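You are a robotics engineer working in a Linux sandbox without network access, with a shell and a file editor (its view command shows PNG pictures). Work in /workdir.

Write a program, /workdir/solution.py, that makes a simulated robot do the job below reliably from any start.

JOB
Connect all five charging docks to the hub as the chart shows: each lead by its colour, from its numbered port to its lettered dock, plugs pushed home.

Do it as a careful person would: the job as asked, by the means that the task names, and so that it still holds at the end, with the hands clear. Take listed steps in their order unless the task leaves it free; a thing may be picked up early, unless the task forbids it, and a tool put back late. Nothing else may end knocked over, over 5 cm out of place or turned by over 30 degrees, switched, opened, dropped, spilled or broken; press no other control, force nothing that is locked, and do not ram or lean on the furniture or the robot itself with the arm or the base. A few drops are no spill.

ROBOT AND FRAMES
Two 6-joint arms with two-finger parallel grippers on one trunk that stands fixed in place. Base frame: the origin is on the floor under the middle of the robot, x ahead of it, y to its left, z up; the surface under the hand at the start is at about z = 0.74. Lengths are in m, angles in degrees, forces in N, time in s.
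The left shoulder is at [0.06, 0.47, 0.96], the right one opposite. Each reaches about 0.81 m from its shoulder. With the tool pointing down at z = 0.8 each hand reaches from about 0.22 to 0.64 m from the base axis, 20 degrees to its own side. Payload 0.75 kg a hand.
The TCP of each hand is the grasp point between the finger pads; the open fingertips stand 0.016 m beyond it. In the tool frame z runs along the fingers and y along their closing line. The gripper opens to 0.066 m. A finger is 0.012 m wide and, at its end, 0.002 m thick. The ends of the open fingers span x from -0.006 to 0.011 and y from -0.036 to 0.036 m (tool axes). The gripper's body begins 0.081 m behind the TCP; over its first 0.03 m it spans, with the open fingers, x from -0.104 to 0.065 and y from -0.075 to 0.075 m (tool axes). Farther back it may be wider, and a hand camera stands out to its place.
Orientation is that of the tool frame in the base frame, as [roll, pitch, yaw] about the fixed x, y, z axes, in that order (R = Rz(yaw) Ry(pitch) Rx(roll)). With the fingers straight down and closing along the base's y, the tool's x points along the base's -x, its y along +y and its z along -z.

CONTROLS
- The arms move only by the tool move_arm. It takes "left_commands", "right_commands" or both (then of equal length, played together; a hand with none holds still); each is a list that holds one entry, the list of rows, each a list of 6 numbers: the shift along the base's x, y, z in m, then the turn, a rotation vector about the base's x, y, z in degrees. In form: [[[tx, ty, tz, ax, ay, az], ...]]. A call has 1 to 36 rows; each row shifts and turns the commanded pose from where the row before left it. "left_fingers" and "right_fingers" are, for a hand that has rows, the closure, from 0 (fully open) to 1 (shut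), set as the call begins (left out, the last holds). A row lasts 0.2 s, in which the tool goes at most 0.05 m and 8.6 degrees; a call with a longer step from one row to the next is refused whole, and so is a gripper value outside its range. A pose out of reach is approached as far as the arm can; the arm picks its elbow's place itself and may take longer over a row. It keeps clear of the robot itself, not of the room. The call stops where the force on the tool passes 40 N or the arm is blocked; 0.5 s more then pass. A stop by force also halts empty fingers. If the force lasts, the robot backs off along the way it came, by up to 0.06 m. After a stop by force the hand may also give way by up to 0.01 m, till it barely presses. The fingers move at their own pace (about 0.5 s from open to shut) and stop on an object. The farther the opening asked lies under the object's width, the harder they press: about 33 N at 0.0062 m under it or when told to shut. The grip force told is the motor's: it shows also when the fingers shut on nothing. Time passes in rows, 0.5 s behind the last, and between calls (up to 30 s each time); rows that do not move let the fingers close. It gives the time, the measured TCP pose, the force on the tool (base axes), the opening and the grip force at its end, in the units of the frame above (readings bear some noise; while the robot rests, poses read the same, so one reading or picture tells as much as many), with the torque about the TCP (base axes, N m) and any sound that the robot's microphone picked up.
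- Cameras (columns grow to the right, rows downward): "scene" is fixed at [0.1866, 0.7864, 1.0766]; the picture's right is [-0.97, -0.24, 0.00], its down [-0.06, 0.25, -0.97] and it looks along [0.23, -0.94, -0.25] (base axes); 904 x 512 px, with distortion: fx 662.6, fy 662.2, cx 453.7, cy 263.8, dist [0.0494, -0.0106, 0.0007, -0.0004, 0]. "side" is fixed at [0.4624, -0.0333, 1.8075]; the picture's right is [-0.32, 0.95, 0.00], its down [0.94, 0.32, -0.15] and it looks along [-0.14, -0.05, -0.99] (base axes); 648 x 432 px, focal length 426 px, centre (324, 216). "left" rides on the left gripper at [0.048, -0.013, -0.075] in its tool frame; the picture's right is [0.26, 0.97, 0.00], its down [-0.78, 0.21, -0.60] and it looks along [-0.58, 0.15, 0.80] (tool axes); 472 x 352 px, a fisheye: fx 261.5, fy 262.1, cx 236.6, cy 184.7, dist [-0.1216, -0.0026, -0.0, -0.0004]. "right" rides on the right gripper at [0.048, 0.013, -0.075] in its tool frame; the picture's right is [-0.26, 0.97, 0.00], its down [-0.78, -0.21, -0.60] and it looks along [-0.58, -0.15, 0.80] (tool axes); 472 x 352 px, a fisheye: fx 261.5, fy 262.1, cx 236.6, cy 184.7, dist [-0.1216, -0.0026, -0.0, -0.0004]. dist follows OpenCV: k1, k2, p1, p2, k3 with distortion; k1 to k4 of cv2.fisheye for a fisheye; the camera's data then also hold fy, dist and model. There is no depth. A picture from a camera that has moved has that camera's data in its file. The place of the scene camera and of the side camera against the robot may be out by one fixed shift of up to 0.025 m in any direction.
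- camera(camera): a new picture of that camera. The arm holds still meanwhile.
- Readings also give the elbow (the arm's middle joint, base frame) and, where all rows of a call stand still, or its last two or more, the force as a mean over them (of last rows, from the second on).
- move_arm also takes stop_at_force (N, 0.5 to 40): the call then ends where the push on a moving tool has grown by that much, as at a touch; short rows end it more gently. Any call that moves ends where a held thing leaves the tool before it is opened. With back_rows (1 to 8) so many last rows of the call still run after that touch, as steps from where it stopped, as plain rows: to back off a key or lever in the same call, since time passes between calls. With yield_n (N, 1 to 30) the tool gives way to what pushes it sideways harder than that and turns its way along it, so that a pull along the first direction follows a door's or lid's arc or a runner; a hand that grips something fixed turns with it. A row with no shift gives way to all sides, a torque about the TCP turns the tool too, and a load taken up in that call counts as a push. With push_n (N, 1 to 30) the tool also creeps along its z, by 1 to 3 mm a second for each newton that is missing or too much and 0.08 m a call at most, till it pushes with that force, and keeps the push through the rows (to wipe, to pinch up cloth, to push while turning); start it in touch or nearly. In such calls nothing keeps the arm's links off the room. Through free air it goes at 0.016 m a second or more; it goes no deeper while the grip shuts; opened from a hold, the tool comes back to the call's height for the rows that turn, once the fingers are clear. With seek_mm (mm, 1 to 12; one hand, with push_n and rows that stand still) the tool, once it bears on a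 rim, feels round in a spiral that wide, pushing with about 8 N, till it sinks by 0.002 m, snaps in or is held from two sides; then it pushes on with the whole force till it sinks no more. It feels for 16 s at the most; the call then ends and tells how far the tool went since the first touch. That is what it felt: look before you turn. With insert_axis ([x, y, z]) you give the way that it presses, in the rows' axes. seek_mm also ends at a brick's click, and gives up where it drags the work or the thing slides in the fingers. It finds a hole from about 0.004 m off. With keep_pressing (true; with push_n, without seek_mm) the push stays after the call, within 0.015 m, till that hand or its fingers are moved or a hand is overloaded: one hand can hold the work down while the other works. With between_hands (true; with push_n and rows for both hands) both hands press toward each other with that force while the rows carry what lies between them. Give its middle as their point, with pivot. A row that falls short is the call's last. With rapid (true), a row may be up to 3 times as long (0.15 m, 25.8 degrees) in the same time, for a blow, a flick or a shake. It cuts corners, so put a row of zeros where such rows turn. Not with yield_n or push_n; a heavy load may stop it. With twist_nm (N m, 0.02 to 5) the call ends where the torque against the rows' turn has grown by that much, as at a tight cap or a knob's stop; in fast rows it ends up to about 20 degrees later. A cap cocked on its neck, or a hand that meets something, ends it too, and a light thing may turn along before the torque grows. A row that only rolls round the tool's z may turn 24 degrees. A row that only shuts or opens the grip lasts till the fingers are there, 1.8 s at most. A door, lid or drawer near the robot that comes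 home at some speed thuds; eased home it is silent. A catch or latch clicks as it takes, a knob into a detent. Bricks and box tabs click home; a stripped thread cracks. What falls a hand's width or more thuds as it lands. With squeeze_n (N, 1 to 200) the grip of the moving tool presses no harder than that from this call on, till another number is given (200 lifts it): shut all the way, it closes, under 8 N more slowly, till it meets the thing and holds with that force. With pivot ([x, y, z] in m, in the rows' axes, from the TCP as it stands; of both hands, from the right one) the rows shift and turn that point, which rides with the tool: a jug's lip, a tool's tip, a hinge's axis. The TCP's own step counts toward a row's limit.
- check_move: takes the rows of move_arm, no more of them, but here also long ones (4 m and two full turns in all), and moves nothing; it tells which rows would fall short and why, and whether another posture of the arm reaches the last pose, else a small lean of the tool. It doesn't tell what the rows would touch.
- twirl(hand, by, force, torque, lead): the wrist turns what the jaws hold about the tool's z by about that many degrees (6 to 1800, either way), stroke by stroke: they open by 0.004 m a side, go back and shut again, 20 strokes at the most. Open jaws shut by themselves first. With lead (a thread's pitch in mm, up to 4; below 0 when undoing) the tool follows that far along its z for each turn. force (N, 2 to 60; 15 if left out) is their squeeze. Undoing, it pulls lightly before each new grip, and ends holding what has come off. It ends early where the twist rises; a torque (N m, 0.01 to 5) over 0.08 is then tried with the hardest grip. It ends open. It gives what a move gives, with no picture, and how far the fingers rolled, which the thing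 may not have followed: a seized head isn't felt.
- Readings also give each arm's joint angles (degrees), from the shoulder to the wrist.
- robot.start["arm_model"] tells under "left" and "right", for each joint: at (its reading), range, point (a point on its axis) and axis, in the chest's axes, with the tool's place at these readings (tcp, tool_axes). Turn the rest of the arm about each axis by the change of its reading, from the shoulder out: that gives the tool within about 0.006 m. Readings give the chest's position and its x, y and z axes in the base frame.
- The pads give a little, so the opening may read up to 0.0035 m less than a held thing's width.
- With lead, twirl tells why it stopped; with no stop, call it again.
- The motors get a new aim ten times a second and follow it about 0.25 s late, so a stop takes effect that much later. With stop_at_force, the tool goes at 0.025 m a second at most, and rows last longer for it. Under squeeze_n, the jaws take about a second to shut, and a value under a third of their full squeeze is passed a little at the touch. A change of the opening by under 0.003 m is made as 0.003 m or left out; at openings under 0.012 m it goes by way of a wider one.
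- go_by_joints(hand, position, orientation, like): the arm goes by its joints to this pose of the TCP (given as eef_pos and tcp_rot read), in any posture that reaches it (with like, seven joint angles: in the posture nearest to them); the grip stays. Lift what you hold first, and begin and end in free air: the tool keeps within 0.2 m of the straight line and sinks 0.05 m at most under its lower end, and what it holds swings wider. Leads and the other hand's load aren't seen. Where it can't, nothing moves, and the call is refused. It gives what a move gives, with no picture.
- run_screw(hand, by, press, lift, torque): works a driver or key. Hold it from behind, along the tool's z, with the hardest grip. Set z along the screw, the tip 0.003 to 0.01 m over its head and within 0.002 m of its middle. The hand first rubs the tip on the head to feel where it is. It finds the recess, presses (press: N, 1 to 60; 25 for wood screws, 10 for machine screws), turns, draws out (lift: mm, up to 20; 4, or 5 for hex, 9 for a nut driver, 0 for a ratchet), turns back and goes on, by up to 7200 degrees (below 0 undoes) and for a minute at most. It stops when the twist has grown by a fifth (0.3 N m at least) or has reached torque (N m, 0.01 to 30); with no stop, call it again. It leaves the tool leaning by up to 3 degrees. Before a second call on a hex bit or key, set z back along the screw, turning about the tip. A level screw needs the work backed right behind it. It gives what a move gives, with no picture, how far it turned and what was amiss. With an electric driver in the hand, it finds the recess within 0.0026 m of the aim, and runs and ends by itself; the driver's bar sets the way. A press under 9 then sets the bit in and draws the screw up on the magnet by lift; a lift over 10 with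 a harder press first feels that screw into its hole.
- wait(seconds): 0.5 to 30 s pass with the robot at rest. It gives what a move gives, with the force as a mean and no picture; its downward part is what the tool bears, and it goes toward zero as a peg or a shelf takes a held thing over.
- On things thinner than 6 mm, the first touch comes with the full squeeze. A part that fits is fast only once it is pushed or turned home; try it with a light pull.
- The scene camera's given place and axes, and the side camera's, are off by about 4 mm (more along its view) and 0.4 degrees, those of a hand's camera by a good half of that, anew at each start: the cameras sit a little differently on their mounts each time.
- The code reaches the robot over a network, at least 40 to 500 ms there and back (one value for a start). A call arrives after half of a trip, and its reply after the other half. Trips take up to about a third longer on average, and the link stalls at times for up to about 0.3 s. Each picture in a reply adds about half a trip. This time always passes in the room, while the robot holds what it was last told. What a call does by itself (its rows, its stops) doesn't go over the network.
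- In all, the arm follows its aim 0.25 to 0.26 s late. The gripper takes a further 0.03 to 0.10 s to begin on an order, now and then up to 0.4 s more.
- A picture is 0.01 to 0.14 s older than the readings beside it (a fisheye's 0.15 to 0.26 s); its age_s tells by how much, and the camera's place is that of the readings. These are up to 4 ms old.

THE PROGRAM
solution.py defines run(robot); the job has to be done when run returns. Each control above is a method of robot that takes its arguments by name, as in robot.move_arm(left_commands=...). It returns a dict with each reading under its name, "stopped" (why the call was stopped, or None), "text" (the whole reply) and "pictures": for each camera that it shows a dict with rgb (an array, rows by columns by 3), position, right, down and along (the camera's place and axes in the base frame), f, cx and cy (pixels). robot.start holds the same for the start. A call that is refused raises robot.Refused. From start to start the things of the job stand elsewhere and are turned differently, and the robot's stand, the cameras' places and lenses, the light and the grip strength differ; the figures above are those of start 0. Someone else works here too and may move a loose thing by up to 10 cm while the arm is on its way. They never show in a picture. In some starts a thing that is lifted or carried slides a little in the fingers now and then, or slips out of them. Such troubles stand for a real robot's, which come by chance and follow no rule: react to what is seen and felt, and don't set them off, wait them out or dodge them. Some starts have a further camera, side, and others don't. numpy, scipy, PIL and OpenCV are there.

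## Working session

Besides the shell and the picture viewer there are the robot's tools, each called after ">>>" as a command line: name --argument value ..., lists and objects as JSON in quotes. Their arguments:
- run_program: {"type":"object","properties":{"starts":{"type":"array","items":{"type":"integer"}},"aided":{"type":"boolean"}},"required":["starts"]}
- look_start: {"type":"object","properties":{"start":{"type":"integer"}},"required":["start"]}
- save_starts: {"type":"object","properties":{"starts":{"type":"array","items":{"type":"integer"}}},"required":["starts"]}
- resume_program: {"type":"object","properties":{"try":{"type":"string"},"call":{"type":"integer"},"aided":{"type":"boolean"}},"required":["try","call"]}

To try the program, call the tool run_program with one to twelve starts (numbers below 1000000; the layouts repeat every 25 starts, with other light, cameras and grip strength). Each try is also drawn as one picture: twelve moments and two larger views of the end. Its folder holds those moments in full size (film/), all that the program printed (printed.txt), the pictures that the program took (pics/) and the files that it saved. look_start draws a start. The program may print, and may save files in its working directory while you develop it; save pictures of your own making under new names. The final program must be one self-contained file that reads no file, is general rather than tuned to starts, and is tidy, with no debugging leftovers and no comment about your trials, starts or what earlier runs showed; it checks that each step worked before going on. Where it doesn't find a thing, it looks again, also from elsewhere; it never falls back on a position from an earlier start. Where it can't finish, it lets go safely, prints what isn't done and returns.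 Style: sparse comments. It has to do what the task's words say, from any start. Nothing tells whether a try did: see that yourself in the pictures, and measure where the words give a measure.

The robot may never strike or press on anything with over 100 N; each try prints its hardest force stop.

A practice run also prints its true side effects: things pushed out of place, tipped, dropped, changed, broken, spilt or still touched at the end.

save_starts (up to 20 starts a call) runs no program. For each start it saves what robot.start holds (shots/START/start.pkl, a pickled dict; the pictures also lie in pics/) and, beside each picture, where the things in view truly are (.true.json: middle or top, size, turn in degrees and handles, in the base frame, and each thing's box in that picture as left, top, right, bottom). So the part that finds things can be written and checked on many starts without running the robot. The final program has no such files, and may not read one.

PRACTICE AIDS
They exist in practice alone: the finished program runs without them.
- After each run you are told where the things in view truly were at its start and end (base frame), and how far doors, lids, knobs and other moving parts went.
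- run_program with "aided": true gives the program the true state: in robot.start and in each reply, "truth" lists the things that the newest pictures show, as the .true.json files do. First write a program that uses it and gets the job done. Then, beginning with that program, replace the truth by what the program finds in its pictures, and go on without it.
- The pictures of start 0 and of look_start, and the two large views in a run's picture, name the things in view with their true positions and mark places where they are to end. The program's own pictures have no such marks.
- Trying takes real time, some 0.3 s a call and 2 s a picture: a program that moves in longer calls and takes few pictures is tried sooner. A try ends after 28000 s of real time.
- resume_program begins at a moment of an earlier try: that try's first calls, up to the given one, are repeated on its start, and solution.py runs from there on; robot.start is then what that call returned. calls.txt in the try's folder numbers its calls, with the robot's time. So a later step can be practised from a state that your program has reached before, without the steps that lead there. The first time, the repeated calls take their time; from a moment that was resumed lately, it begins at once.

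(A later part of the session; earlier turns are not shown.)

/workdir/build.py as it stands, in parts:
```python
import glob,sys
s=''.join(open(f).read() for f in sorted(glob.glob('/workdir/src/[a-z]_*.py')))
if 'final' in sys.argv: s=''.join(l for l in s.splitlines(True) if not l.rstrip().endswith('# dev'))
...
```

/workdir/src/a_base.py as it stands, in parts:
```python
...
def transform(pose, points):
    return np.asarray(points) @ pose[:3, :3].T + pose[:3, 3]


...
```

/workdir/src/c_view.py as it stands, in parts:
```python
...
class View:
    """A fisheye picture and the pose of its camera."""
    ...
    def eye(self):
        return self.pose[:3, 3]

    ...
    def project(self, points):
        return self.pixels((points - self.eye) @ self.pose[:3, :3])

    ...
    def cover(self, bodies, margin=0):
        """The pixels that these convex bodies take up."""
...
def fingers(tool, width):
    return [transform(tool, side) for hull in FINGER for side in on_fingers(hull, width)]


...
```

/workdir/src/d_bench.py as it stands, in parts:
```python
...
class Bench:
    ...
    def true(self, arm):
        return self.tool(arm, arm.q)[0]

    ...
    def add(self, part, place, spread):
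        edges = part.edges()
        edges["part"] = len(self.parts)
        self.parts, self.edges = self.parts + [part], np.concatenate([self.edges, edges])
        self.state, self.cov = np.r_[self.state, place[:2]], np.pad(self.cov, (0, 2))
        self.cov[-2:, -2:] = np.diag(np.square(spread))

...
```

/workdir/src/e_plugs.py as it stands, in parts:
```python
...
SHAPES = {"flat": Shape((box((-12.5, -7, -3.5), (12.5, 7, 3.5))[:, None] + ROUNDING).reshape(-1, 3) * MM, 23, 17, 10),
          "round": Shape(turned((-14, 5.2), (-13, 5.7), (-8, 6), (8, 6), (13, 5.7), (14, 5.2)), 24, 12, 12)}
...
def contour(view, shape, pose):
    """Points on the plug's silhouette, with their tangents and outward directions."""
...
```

```bash
cd /workdir; grep -v '\[view' runs/012_start3/printed.txt | head -130 | cut -c1-150
```

```text
the yellow lead's flat plug 1 left 22 from [489. 109. 745.] -12 via None
  locate flat score 0.88 det 6.0 share 0.92 fit 0.75 [486.5 109.7 743.6] -13.9 moved [-2.5  0.7 -1.4]
  locate flat score 0.87 det 8.7 share 0.90 fit 0.72 [486.5 109.7 743.5] -14.1 moved [ 0.5 -0.3 -1.5]
  down err [-0.7 -0.3  0.6] force [-5.3  2.   6.2] clutter 8.667241
  width 15.9
  inspect share 0.73 fit 0.63 [ 1.4  0.2 -0.3] [ 0.6 -2.  -0.9] width 15.9
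  inspect share 0.79 fit 0.77 [ 0.   0.1 -0.1] [ 0.4 -0.4  0.6] width 15.9
  inspect share 0.79 fit 0.77 [ 0.  0. -0.] [ 0.3 -0.2  0.3] width 15.9
   aim [0. 0. 0.] tip [-2.3 -0.1  0.6]
    push 5 [ 2.4  0.7 -0.8] [-3.7 -0.8 -1.2]  
    push 5 [ 2.7  0.6 -0.8] [-10.    6.   -0.2]  
    push 9 [ 3.6  0.  -0.6] [-9.5  0.7 -1.1]  
    push 9 [ 4.  -0.1 -0.7] [-15.6   5.8   0. ]  
    push 13 [ 5.3 -0.6 -0.9] [-14.9   3.   -1.8]  
    push 13 [ 5.9 -0.6 -1. ] [-19.5   5.8  -1.1]  
    push 13 [ 6.1 -0.6 -0.8] [-19.3   6.   -0.3]  
    push 17 [ 6.7 -0.9 -1.2] [-17.1  -0.8  -1.5]  
    push 17 [10.2 -0.3 -0.8] [-14.1  -1.1  -5.3] SNAP 
   home [10.   0.9 -0.9] [ 2.7 -3.1  0.9]
the white lead's flat plug 5 right 22 from [ 447. -172.  745.] 17 via None
  locate flat score 0.81 det 5.5 share 0.88 fit 0.65 [ 446.2 -170.4  744.2] 17.2 moved [-0.8  1.6 -0.8]
  locate flat score 0.82 det 7.8 share 0.86 fit 0.70 [ 446.  -170.2  744.2] 17.3 moved [ 1.   0.8 -0.8]
  down err [-0.3  0.8  0.1] force [-2.1 -2.   1.4] clutter 0.0
  width 15.9
  inspect share 0.83 fit 0.67 [-0.7 -0.2 -0.6] [-0.1 -0.8  1.1] width 15.9
  inspect share 0.62 fit 0.70 [ 0.1 -0.1  1.4] [-0.  -7.9  0.3] width 15.9
  inspect share 0.80 fit 0.74 [-0.3 -0.  -1.3] [0.2 5.  0.4] width 15.9
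   aim [0. 0. 0.] tip [-4.3  1.3  0.1]
    push 5 [ 2.6 -0.2  0.3] [-8.7 -2.8  0. ]  
    push 5 [ 3.1 -0.4 -0.2] [-11.1  -5.2   2. ]  
    push 9 [ 3.5 -0.3 -0.1] [-13.1  -3.2  -0.5]  
  inspect share 0.79 fit 0.74 [ 0.4 -0.1 -0.4] [ 0.1 -0.4 -0.4] width 15.9
   aim [0.  0.5 1. ] tip [-4.5  1.  -0.1]
    push 5 [ 1.5 -1.9 -0. ] [-6.9 -2.7 -1.2]  
    push 5 [ 1.5 -1.9  0.2] [-11.   -5.3   0.3]  
    push 9 [ 1.6 -1.9  0.1] [-15.3  -5.6   0.5]  
  inspect share 0.59 fit 0.75 [0.1 0.1 1.2] [-0.  -6.1 -0.1] width 15.7
   aim [0. 0. 0.] tip [-3.2  0.1 -0.5]
    push 5 [1.6 0.6 0.7] [-6.3 -1.3  1.5]  
    push 5 [1.6 0.7 0.8] [-11.5  -6.1   0.4]  
    push 9 [1.7 0.7 0.8] [-12.1  -1.4   1.1]  
  inspect share 0.80 fit 0.76 [-0.2  0.  -1.3] [-0.   5.8 -0.2] width 15.7
   aim [0.  0.5 1. ] tip [-3.6  2.2  1.2]
    push 5 [ 1.7 -0.2  2.2] [-4.9  0.5 -1.2]  
    push 5 [ 1.8 -1.1  2.1] [-8.8 -3.8 -1.2]  
    push 9 [ 1.9 -1.   2. ] [-13.4  -3.4  -0.3]  
  inspect share 0.66 fit 0.75 [ 0.1 -0.1  1. ] [ 0.  -4.7 -0. ] width 15.7
   aim [ 0.  -0.5 -1.2] tip [-2.6 -1.6 -1. ]
    push 5 [ 1.5 -0.7 -0.5] [-7.7 -0.5  2.3]  
    push 9 [ 1.6 -0.7 -0.5] [-15.5  -5.2   0.1]  
  inspect share 0.65 fit 0.78 [-0.1  0.1  0.1] [-0.  -0.7  0.1] width 15.7
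   aim [ 0.   0.5 -1.5] tip [-2.4  0.6 -1.2]
    push 5 [ 1.6  1.  -0.6] [-10.8  -5.3   1. ]  
    push 5 [ 1.7  1.  -0.6] [-8.1 -2.7  2.8]  
    push 9 [ 1.7  1.  -0.7] [-9.   1.8  1.2]  
  inspect share 0.80 fit 0.78 [ 0.  -0.  -1.2] [ 0.   6.2 -0.5] width 15.7
   aim [0.  0.5 0.5] tip [-2.5  1.1  1.5]
    push 5 [3.6 0.2 0.5] [-9.8 -5.1 -0.2]  
    push 5 [4.  0.2 0.2] [-10.4  -6.2   0.3]  
    push 9 [5.3 0.  0.4] [-13.6  -5.4   0.4]  
    push 9 [ 5.5 -0.   0.4] [-13.4  -3.5  -0.2]  
    push 13 [ 5.8 -0.1  0.4] [-17.1  -4.3  -1.8]  
    push 17 [ 6.4 -0.2  0.2] [-19.9  -1.8  -3.7]  
    push 17 [ 6.5 -0.1  0.2] [-17.1   0.6  -2.9]  
    push 21 [10.3 -0.2  0.3] [-15.3   4.8  -7.1] SNAP 
   home [10.7 -0.2  0.4] [-3.7 -4.9 -3.8]
the yellow lead's round plug C left 22 from [478.  21. 746.] -11 via [390.  -12.5 746. ]
  locate round score 0.85 det 6.0 share 0.76 fit 0.76 [473.9  17.2 747.1] -10.5 moved [-4.1 -3.8  1.1]
  locate round score 0.85 det 8.6 share 0.73 fit 0.69 [473.4  17.4 747.5] -10.5 moved [-1.6  0.4  1.5]
  down err [ 0.1 -0.2  1.7] force [ 1.1 -0.2  1.7] clutter 0.14354616
  width 10.7
  inspect share 0.71 fit 0.70 [ 2.8 -0.1 -0.4] [0.  3.  1.7] width 10.7
  inspect share 0.84 fit 0.70 [ 0.8 -0.  -0.4] [0.  2.8 0.4] width 10.7
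the green lead's flat plug 3 left 22 from [497. 383. 745.] -5 via [390.  312.5 745. ]
  locate flat score 0.86 det 6.3 share 0.84 fit 0.74 [490.1 378.7 742.8] -6.3 moved [-6.9 -4.3 -2.2]
  locate flat score 0.84 det 8.6 share 0.89 fit 0.84 [492.1 379.1 742. ] -6.6 moved [ 4.1  0.1 -3. ]
  down err [ 0.6 -0.3  2.2] force [-7.2  0.8  7. ] clutter 0.012357474
  width 15.9
  inspect share 0.82 fit 0.65 [-0.3  0.2  0.4] [-0.5 -0.9 -0.2] width 15.9
  inspect share 0.84 fit 0.69 [-0.   0.1 -0.1] [-0.3 -0.   0. ] width 15.9
the white lead's round plug is out of reach
the yellow lead's round plug C right 22 from [390.  -12.5 746. ] 0 via None
  locate round score 0.85 det 5.5 share 0.83 fit 0.72 [392.9 -14.8 746.7] -10.8 moved [ 2.9 -2.3  0.7]
  locate round score 0.84 det 7.8 share 0.77 fit 0.61 [391.9 -14.5 747.7] -10.4 moved [-2.1  0.5  1.7]
  down err [ 0.9 -0.4  0.9] force [0.2 0.2 0.9] clutter 7.155
  width 10.7
  inspect share 0.72 fit 0.56 [1.7 0.1 0.1] [0.  1.6 0.6] width 10.7
  inspect share 0.72 fit 0.76 [ 1.1  0.1 -0.2] [ 0.   2.1 -0.9] width 10.7
  inspect share 0.88 fit 0.72 [ 0.9 -0.1 -0.1] [ 0.   2.  -0.7] width 10.7
   aim [0. 0. 0.] tip [-2.8  0.3 -0.4]
    push 5 [ 2.2  0.1 -1. ] [-7.2 -0.7 -2.5]  
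    push 5 [ 2.3  0.2 -1. ] [-8.2 -1.5 -1.3]  
    push 9 [ 4.   0.2 -0.9] [-8.7 -0.7 -1.9]  
    push 9 [ 5.  -0.1 -1.2] [-9.2 -1.1 -0.4]  
    push 9 [ 5.3  0.1 -1.3] [-10.7  -1.5  -0.3]  
    push 13 [ 5.8  0.1 -1.3] [-13.7   0.1  -2.3]  
    push 13 [ 5.8  0.1 -1.3] [-14.8  -0.6  -1.5]  
    push 17 [ 6.1  0.1 -1.2] [-17.9  -1.4  -3.8]  
    push 21 [ 7.  -0.  -0.8] [-18.9   0.1  -2.5]  
    push 21 [ 7.4 -0.1 -0.6] [-21.7  -0.3  -2.2]  
    push 25 [ 8.   0.1 -0.4] [-24.3  -0.1  -1.6]  
    push 25 [13.   0.3  2.5] [-22.8   0.5  -4. ] SNAP 
   home [12.7  0.4  2.7] [ 3.6  1.6 -3.4]
the green lead's flat plug 3 left 40 from [390.  312.5 745. ] 0 via None
  locate flat score 0.85 det 5.8 share 0.90 fit 0.68 [391.8 313.2 742.7] 1.6 moved [ 1.8  0.7 -2.3]
  locate flat score 0.84 det 7.9 share 0.88 fit 0.99 [393.  313.2 742.8] 1.6 moved [ 4.   0.2 -2.2]
  down err [ 0.8 -1.2  2.4] force [-8.9  0.7 13.9] clutter 0.0
  width 15.7
  inspect share 0.87 fit 0.62 [-0.1  0.4  0.9] [-0.1 -1.3 -1.7] width 15.9
  inspect share 0.77 fit 0.53 [-0.8 -0.2  0.4] [-0.2  0.9 -0.4] width 15.7
  inspect share 0.77 fit 0.57 [-0.6 -0.3  0.3] [-0.2  0.5 -0.1] width 15.7
   aim [0. 0. 0.] tip [-2.8 -0.2  0.1]
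    push 5 [ 1.8 -0.5 -0.5] [-10.9   7.5   0.7]  
    push 5 [ 1.9 -0.6 -0.6] [-8.8  3.9  1.3]  
    push 9 [ 3.8 -1.3 -0.7] [-6.  -2.9 -0.1]  
    push 9 [ 3.9 -1.4 -0.7] [-15.8   8.1   0.8]  
    push 13 [ 4.5 -1.8 -0.7] [-15.8   5.   -1.9]  
    push 13 [ 5.5 -1.8 -0.5] [-17.7   7.4   0.2]  
    push 13 [ 6.1 -1.8 -0.6] [-19.    7.6  -0.1]  
    push 13 [ 6.5 -1.7 -1. ] [-20.8   9.3   0.7]  
    push 17 [10.3 -1.8 -0.8] [-14.6  -1.4  -0.9] SNAP 
   home [ 9.5 -0.5 -0.1] [-4.1  7.9 -3.7]
the green lead's round plug D left 22 from [479. 291. 746.] -9 via [405.  50. 746.]
the green lead's round plug is not where it was
the green lead's round plug D left 22 from [461. 267. 746.] 47 via [405.  50. 746.]
  locate round score 0.84 det 5.9 share 0.81 fit 0.69 [460.7 266.1 746.7] 45.9 moved [-0.3 -0.9  0.7]
  locate round score 0.84 det 8.4 share 0.67 fit 0.94 [461.7 266.1 746.7] 45.5 moved [0.7 0.1 0.7]
  down err [-0.1  0.   0.1] force [-0.5  0.4  1.4] clutter 0.20517904
  width 10.4
  inspect share 0.78 fit 0.70 [ 1.8  0.  -0.2] [-0.   1.7  0.6] width 10.4
```

View /workdir/runs/012_start3/film.png

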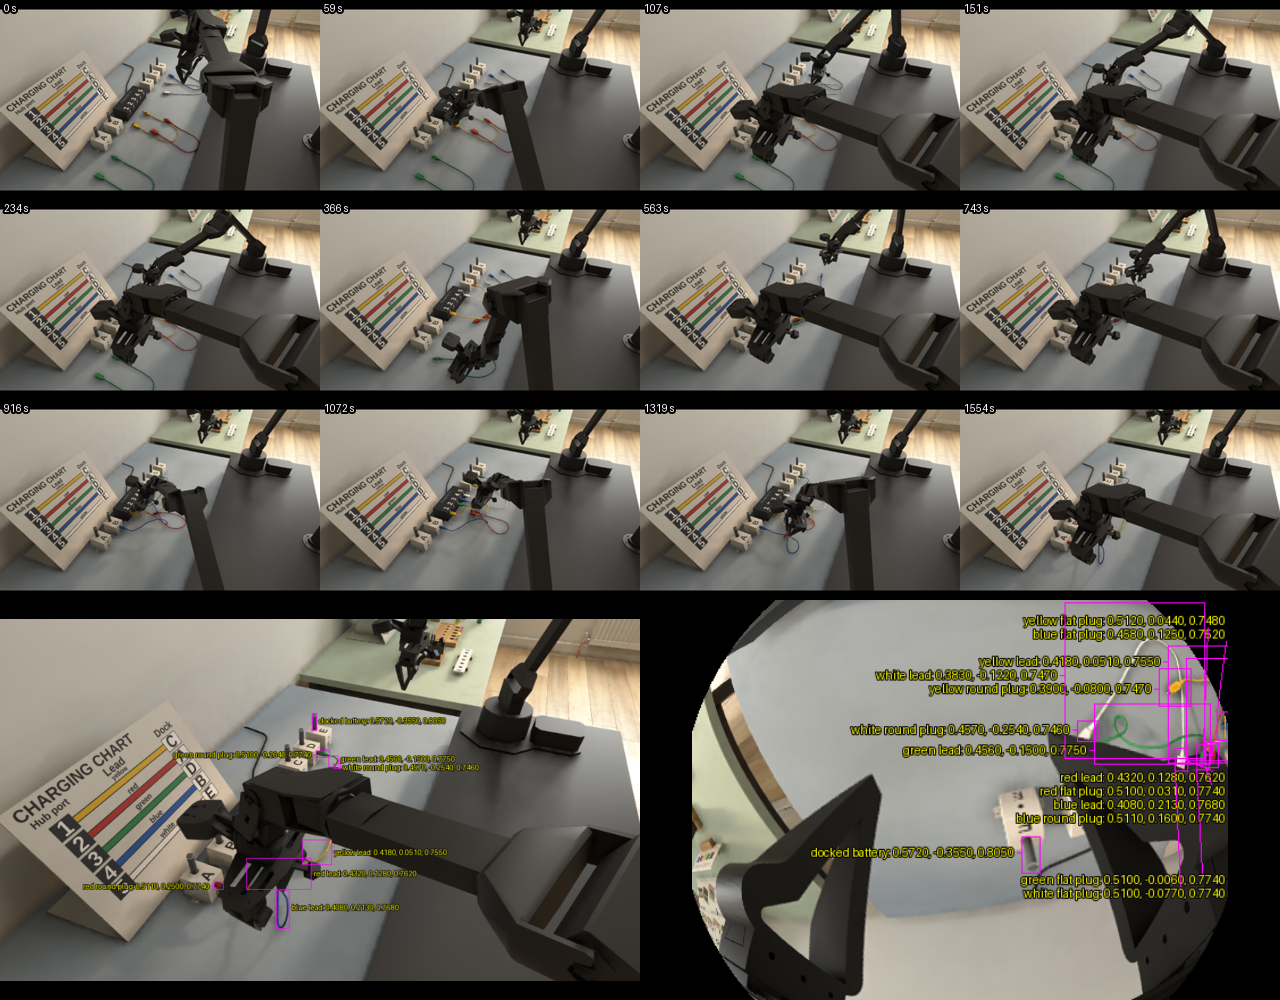

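```bash
cd /workdir; cat > lib.py <<'E'
import pickle,time,sys,glob,re
for f in sorted(glob.glob('/workdir/src/[a-z]_*.py')): exec(compile(open(f).read(),f,'exec'))
np.set_printoptions(precision=1,suppress=True,linewidth=200)
def note(*a): pass
def keep(*a): pass
def mark(*a): pass
class Rb: pass
OFF={0:-.05,1:-.05,16:-.05,23:-.05,9:-.1,10:.05,20:.05,12:.1,18:.1}
def load(run): return pickle.load(open(glob.glob(f'/workdir/runs/{run}*/log.pkl')[0] if not run[-1].isdigit() or '_' not in run else f'/workdir/runs/{run}/log.pkl','rb'))
def getview(d):
    v=View(d['pic'],d['mount']); v.free[v.cover(fingers(np.eye(4),d['width']),3)]=0; v.pose=d['pose']; v.tracked=d['tracked']; v.q=d['q']; return v
def draw(d,k=1.0,crop=None,txt='',marks=True):
    v=getview(d); im=cv2.resize(v.rgb[...,::-1],None,fx=k,fy=k,interpolation=cv2.INTER_CUBIC); im=(np.clip(im/255,0,1)**0.75*255).astype(np.uint8)
    for c,kind,pose in d['marks']*marks:
        for u in v.project(np.vstack([contour(v,SHAPES[kind],pose)[0],transform(pose,SHAPES[kind].tip)])): cv2.circle(im,((u+0.5)*k-0.5).round().astype(int),0 if k<2 else 1,(255,0,255),-1)
    if crop: im=im[int(crop[1]*k):int(crop[3]*k),int(crop[0]*k):int(crop[2]*k)]
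    im=np.ascontiguousarray(im[::-1,::-1]); cv2.putText(im,str(txt),(4,16),0,0.55,(0,255,255),2); return im
def show(ims,n=3,name='b'):
    ims=list(ims); ims+= [ims[0]*0]*(-len(ims)%n)
    cv2.imwrite(f'/workdir/v/{name}.png',np.vstack([np.hstack(ims[k:k+n]) for k in range(0,len(ims),n)]))
def plugtruth(d): return {tuple(t['name'].split()[:2]):t for t in d['truth'] or [] if 'plug' in t['name']}
E
cat > sv.py <<'E'
exec(open('/workdir/lib.py').read())
D=load(sys.argv[1]); idx=[int(i) for i in sys.argv[2].split(',')]; k=float(sys.argv[3]) if len(sys.argv)>3 else 1; n=int(sys.argv[4]) if len(sys.argv)>4 else 3
crop=[int(i) for i in sys.argv[5].split(',')] if len(sys.argv)>5 else None
show([draw(D['views'][i],k,crop,i) for i in idx],n)
E
cat > ev.py <<'E'
exec(open('/workdir/lib.py').read())
for run in sys.argv[1:]:
    D=load(run); last={}; out=set()
    for i,d in enumerate(D['views']):
        for k,t in plugtruth(d).items():
            if k in d['home'] and k not in out:
                if t['centre'][0]<0.5085 or abs(t['centre'][2]-0.7735)>0.003: print(run,'OUT',k,'view',i,t['centre'],t['yaw'],'last ok',last.get(k)); out.add(k)
                else: last[k]=i
E
python3 ev.py 012_start3 012_start12; grep -n -E '^the|view .*0 call' runs/012_start3/printed.txt | awk '{printf "%s\n", $0}' | cut -c1-110 | tail -62
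```

```text
012_start3 OUT ('blue', 'flat') view 124 [0.509, -0.038, 0.777] -99.0 last ok 123
012_start3 OUT ('yellow', 'flat') view 125 [0.508, 0.073, 0.774] -109.0 last ok 124
012_start3 OUT ('yellow', 'round') view 125 [0.394, -0.071, 0.747] -150.0 last ok 124
012_start12 OUT ('yellow', 'flat') view 178 [0.456, 0.087, 0.749] 180.0 last ok 177
189:the blue lead's flat plug 4 right 22 from [ 480. -334.  745.] -31 via None
225:the blue lead's round plug B right 22 from [ 431. -409.  746.] -33 via [360.  75. 746.]
227:the blue lead's round plug is not where it was
228:the blue lead's round plug B right 22 from [ 423. -365.  746.] -76 via [360.  75. 746.]
231:      [view 60 call 355 t 575 right fit 0.80]
239:the white lead's round plug is out of reach
240:the blue lead's round plug B left 22 from [360.  75. 746.] 0 via None
267:the white lead's round plug is out of reach
268:the white lead's round plug is out of reach
269:the red lead's flat plug 2 right 22 from [387.  -1. 745.] 64 via [315.   0. 745.]
271:the red lead's flat plug is not where it was
272:the green lead's round plug D right 22 from [410.  64. 746.] 49 via None
275:      [view 70 call 408 t 680 right fit 0.47]
301:the green lead's round plug does not show between the fingers
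302:the green lead's round plug D right 22 from [ 427. -258.  746.] -47 via None
313:      [view 80 call 458 t 756 right fit 0.62]
329:the red lead's flat plug 2 left 22 from [415.  41. 745.] 48 via None
370:      [view 90 call 559 t 892 left fit 0.55]
402:the red lead's flat plug does not go into its socket
403:the red lead's round plug A right 22 from [436.  -4. 746.] 19 via [330.  25. 746.]
411:the grip on the red lead's round plug is not right
412:the red lead's flat plug 2 left 22 from [454.  18. 745.] -9 via None
415:      [view 100 call 646 t 1020 left fit 0.61]
440:the red lead's flat plug does not show between the fingers
441:the red lead's flat plug 2 left 22 from [442.   9. 745.] -20 via None
444:the red lead's flat plug has to be taken another way
445:the red lead's round plug A left 22 from [448. -10. 746.] -1 via None
447:the red lead's round plug is not where it was
448:the red lead's flat plug 2 left 22 from [442.  10. 745.] -23 via None
450:the red lead's flat plug is not where it was
451:the red lead's round plug A left 22 from [449. -10. 746.] -1 via None
453:the red lead's round plug is not where it was
454:the red lead's flat plug 2 left 22 from [442.   9. 745.] -23 via None
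455:      [view 110 call 692 t 1089 left fit 0.53]
456:the red lead's flat plug is not where it was
457:the red lead's round plug A left 22 from [449. -10. 746.] -1 via None
459:the red lead's round plug is not where it was
460:the red lead's flat plug 2 left 22 from [442.  11. 745.] -23 via None
491:      [view 120 call 755 t 1168 left fit 0.56]
494:the red lead's flat plug does not show between the fingers
495:the red lead's round plug A left 22 from [448. -19. 746.] -5 via None
506:the red lead's round plug has slipped from the fingers
507:the red lead's round plug A left 22 from [485. 107. 745.] -36 via None
509:the red lead's round plug is not where it was
510:the red lead's flat plug 2 left 22 from [485. 107. 745.] -37 via None
519:the red lead's flat plug has slipped from the fingers
520:the white lead's round plug E right 22 from [ 463. -248.  746.] -33 via None
521:      [view 130 call 794 t 1232 right fit 0.70]
525:the white lead's round plug does not show from close by
526:the white lead's round plug E right 22 from [ 465. -250.  746.] -40 via None
534:the white lead's round plug has slipped from the fingers
535:the red lead's flat plug 2 left 22 from [432. 124. 745.] -36 via None
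546:      [view 140 call 824 t 1278 left fit 0.59]
562:the red lead's round plug A left 22 from [409. 186. 746.] 37 via None
564:the red lead's round plug is not where it was
565:the red lead's round plug A left 22 from [418. 141. 746.] 89 via None
593:the red lead's round plug does not show between the fingers
594:the red lead's round plug A left 22 from [431. 253. 746.] 48 via None
595:      [view 150 call 897 t 1384 left fit 0.51]
643:      [view 160 call 985 t 1500 left fit 0.52]
644:the red lead's round plug does not show between the fingers
645:the red lead's round plug A left 22 from [428. 257. 746.] 5 via None
```

```bash
cd /workdir; python3 sv.py 012_start3 57,59,61,64,68,76,82,85,99,108,123,125 1.1 3
```

```text
(no output)
```

View /workdir/v/b.png

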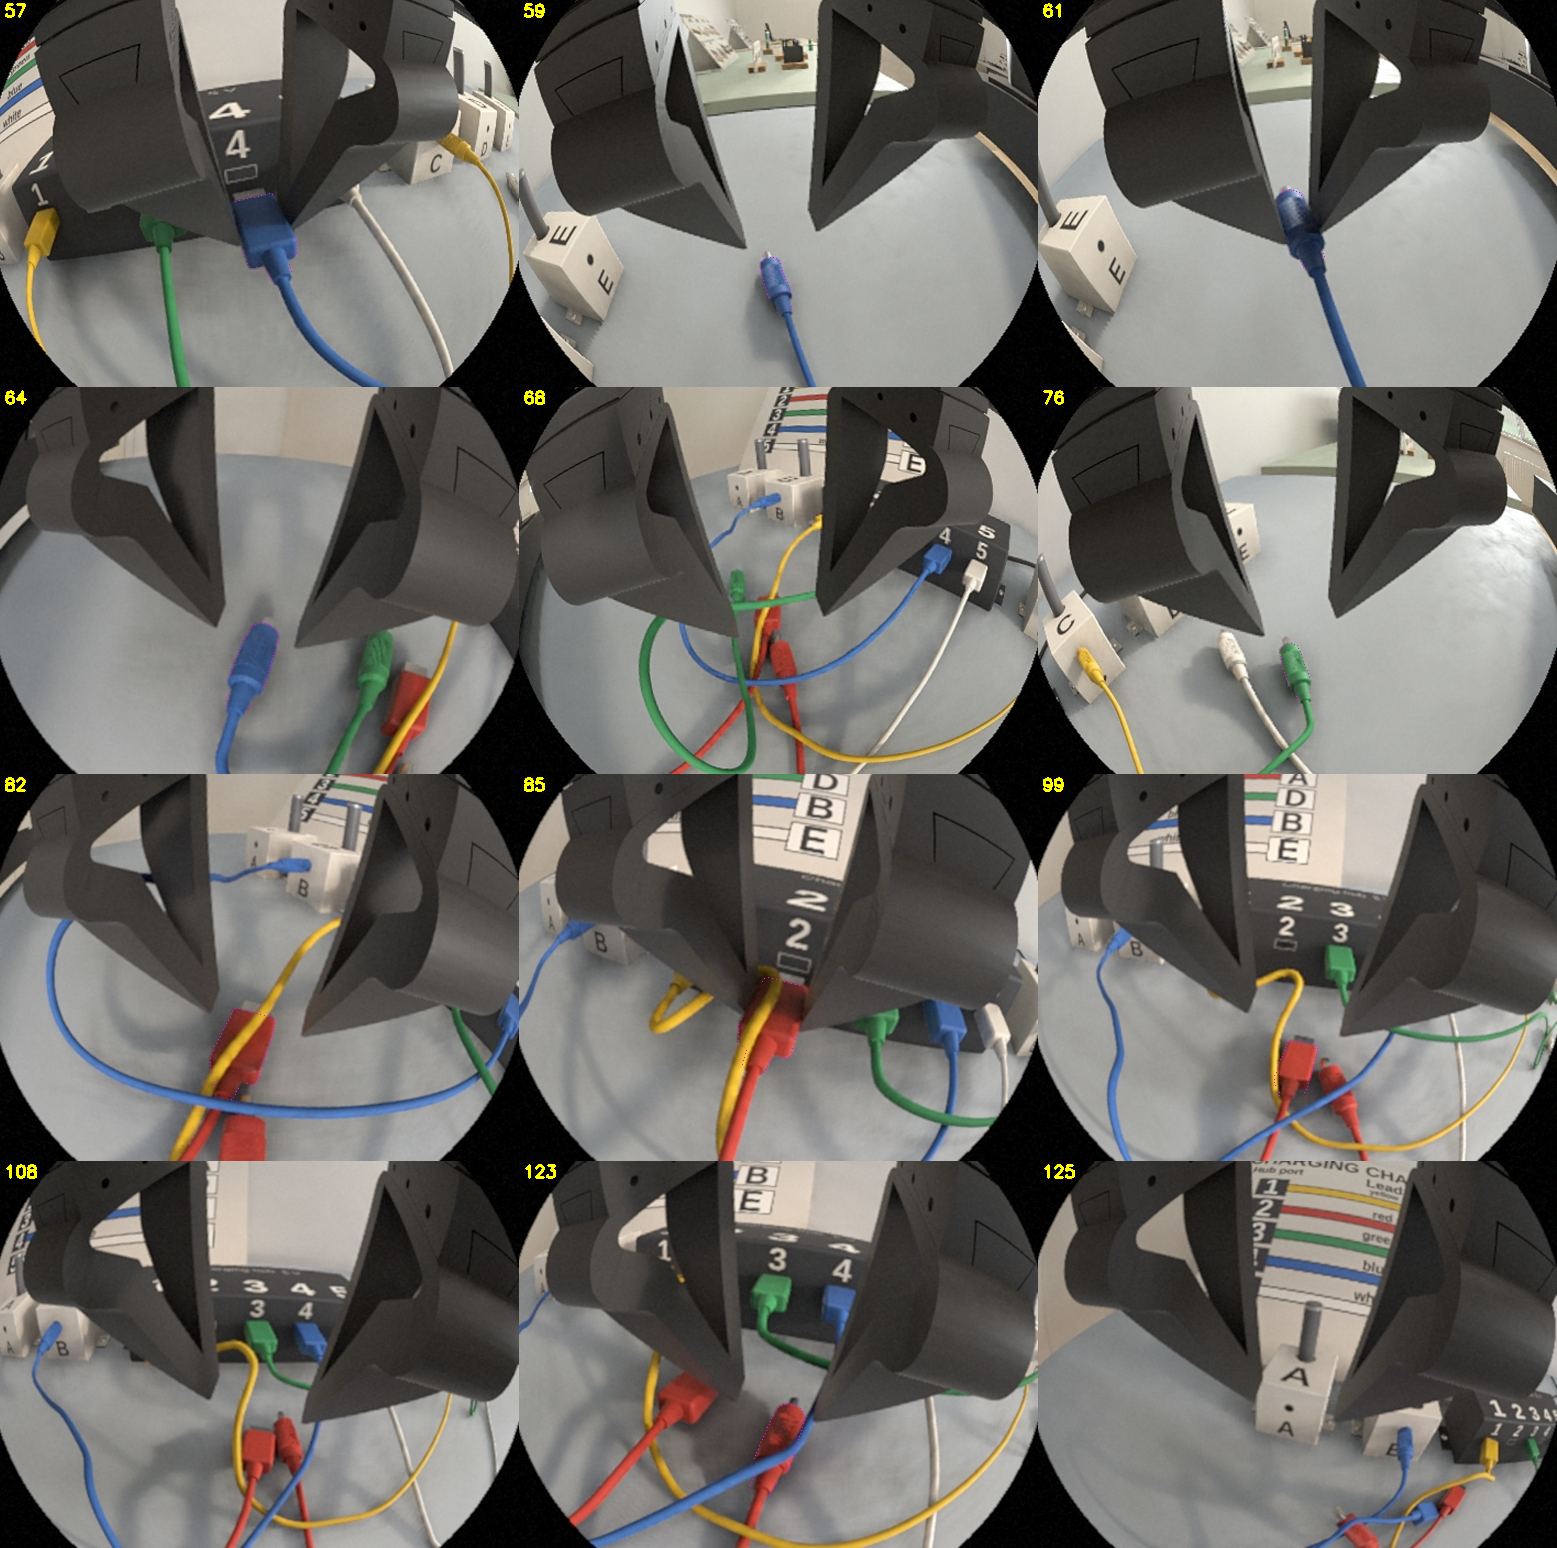

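```bash
cd /workdir; head -c 700 runs/012_start3/calls.txt; echo; sed -n 60,62p runs/012_start3/calls.txt | cut -c1-600; python3 - <<'E'
exec(open('lib.py').read())
import json
for s in range(25):
    T={}
    for f in glob.glob(f'shots/{s}/pics/*.true.json')+glob.glob(f'shots/{s}/*.true.json'):
        j=json.load(open(f)); j=j if isinstance(j,list) else j.get('things',j)
        for t in j:
            if 'plug' in t['name']: T[tuple(t['name'].split()[:2])]=t
    o=OFF.get(s,0)
    print('%2d %+4d'%(s,o*1000),' | '.join(' '.join('%3d,%4d'%(T[c,k]['centre'][0]*1000,(T[c,k]['centre'][1]-o)*1000) if (c,k) in T else '   ?    ' for k in ('flat','round'))+' %3d'%(T[c,'flat']['yaw']+90 if (c,'flat') in T else 0) for c in ('green','red','yellow','white','blue')))
E
python3 sv.py 012_start3 61,62,65,66,67,73,74,163 3 4 170,60,310,220
```

```text
1 3.8 s move_arm
2 4.2 s camera
3 7.5 s move_arm
4 8.0 s camera
5 12.1 s move_arm
6 12.5 s camera
7 16.8 s move_arm
8 17.2 s camera
9 21.5 s move_arm
10 21.9 s camera
11 25.7 s move_arm
12 26.1 s camera
13 29.9 s move_arm
14 30.3 s camera
15 33.3 s move_arm
16 37.2 s move_arm
17 37.6 s camera
18 40.7 s move_arm
19 41.1 s camera
20 45.1 s move_arm
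21 45.5 s camera
22 49.1 s move_arm
23 49.5 s camera
24 52.4 s move_arm
25 56.6 s move_arm
26 57.0 s camera
27 59.2 s move_arm
28 59.6 s camera
29 61.7 s move_arm
30 63.2 s move_arm
31 64.6 s move_arm
32 66.5 s move_arm
33 66.9 s camera
34 69.3 s move_arm
35 69.7 s camera
36 71.8 s move_arm
37 72.2 s camera
38 73.7 s move_arm
39 74.8 s move_arm
40 7
60 109.5 s move_arm
61 109.9 s camera
62 112.2 s move_arm
 0  -50 386, 337 394, 248   5 | 413, 172 383,  87 -19 | 430,   6 409, -82 -13 | 410,-134 387,-221 -15 | 369,-291 384,-380   9
 1  -50 435, 272 391, 186 -28 | 474, 184 454,  95 -21 | 470,  46 422, -30 -32 | 395,-163 391,-254  -3 | 451,-357 422,-442 -19
 2   +0 397, 287 384, 198  -8 | 430, 119 401,  34 -19 | 444, -13 455,-103   7 | 442,-207 455,-296   8 | 431,-338 467,-421  23
 3   +0 482, 375 471, 286  -7 | 384, 104 357,  19 -16 | 475, 104 468,  14 -14 | 437,-175 465,-261  18 | 472,-340 424,-414 -30
 4   +0 399, 207 402, 117   2 | 470, 145 455,  56  -9 | 413, -16 421,-106   5 | 411,-156 434,-243  16 | 380,-316 359,-406 -18
 5   +0 506, 338 466, 258 -27 | 408, 141 423,  52   9 | 429,   0 453, -87  15 | 447,-139 447,-229   0 | 379,-218 347,-302 -21
 6   +0 442, 327 386, 256 -38 | 366, 129 407,  49  27 | 401,  -9 444, -87  29 | 339, -69 394,-140  37 | 453,-327 404,-403 -33
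 7   +0 402, 262 395, 173  -4 | 444, 137 455,  48   7 | 434,  94 442,   4   6 | 437, -68 446,-158   6 | 438,-339 408,-424 -19
 8   +0 485, 322 442, 244 -29 | 395,  35 428, -43  22 | 460,  -6 456, -99  -1 | 365,-183 413,-259  32 | 455,-307 472,-395  11
 9 -100 422, 251 467, 173  30 | 464,  36 440, -49 -16 | 458,  -5 449, -95  -6 | 432,-141 424,-231  -5 | 396,-306 445,-382  33
10  +50 368, 307 418, 231  34 | 388, 116 387,  24  -2 | 453,  31 460, -60 -14 | 368,-148 388,-236  13 | 478,-338 486,-429   5
11   +0 414, 295 472, 226  40 | 459, 137 424,  55 -22 | 414, -20 405,-109  -6 | 477,-125 483,-214   4 | 351,-219 387,-301  23
12 +100 452, 343 423, 258 -19 | 372, 127 374,  20  -2 | 435,  98 474,  17  20 | 463,-139 437,-225 -17 | 409,-349 405,-439  -2
13   +0 417, 278 457, 197  17 | 435, 126 389,  49 -30 | 428, -33 463,-117  23 | 376,-170 422,-247  31 | 404,-357 437,-441  21
14   +0 400, 296 445, 218  29 | 370, 124 386,  37  19 | 436, -33 421,-122 -11 | 395,-179 356,-260 -26 | 429,-304 378,-378 -34
15   +0 487, 199 484, 109  -2 | 410, 169 419,  80   7 | 423,  18 442, -71  12 | 429,-147 383,-224 -29 | 447,-370 396,-444 -35
16  -50 494, 377 486, 287  -5 | 462, 120 457,  30  -3 | 434, -43 438,-133   2 | 370,-177 397,-263  17 | 404,-360 436,-444  21
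17   +0 402, 338 413, 249   7 | 440, 157 421,  69 -12 | 489, 111 446,  29 -15 | 452,-124 458,-214   3 | 385,-344 364,-432 -14
18 +100 466, 205 424, 125 -28 | 472,  34 485, -56   3 | 485, -10 471, -99  -4 | 466,-197 464,-287  -2 | 395,-204 382,-293  -9
19   +0 421, 361 460, 279  25 | 368, 143 407,  62  26 | 392, -17 419,-103  17 | 465,-142 463,-232  -1 | 391,-219 361,-306  -9
20  +50 415, 329 396, 241 -12 | 377, 147 394,  59  11 | 431, -40 456,-127  16 | 486,-228 458,-315 -18 | 341,-286 391,-361  33
21   +0 504, 356 463, 275 -27 | 465, 135 471,  45   3 | 424, -40 448,-126  15 | 442,-173 470,-259  18 | 422,-307 437,-396  10
22   +0 346, 309 398, 235  35 | 409, 152 340,  81 -27 | 409, -16 394,-105 -10 | 393,-182 431,-264  25 | 344,-339 389,-417  30
23  -50 478, 359 430, 283 -32 | 453, 124 454,  34   1 | 422, -20 418,-111  -2 | 461,-223 490,-308  19 | 341,-226 381,-308  26
24   +0 413, 227 466, 154  36 | 402, 121 377,  35 -17 | 444, -27 424,-115 -13 | 392,-155 426,-253  13 | 462,-212 438,-299  -9
```

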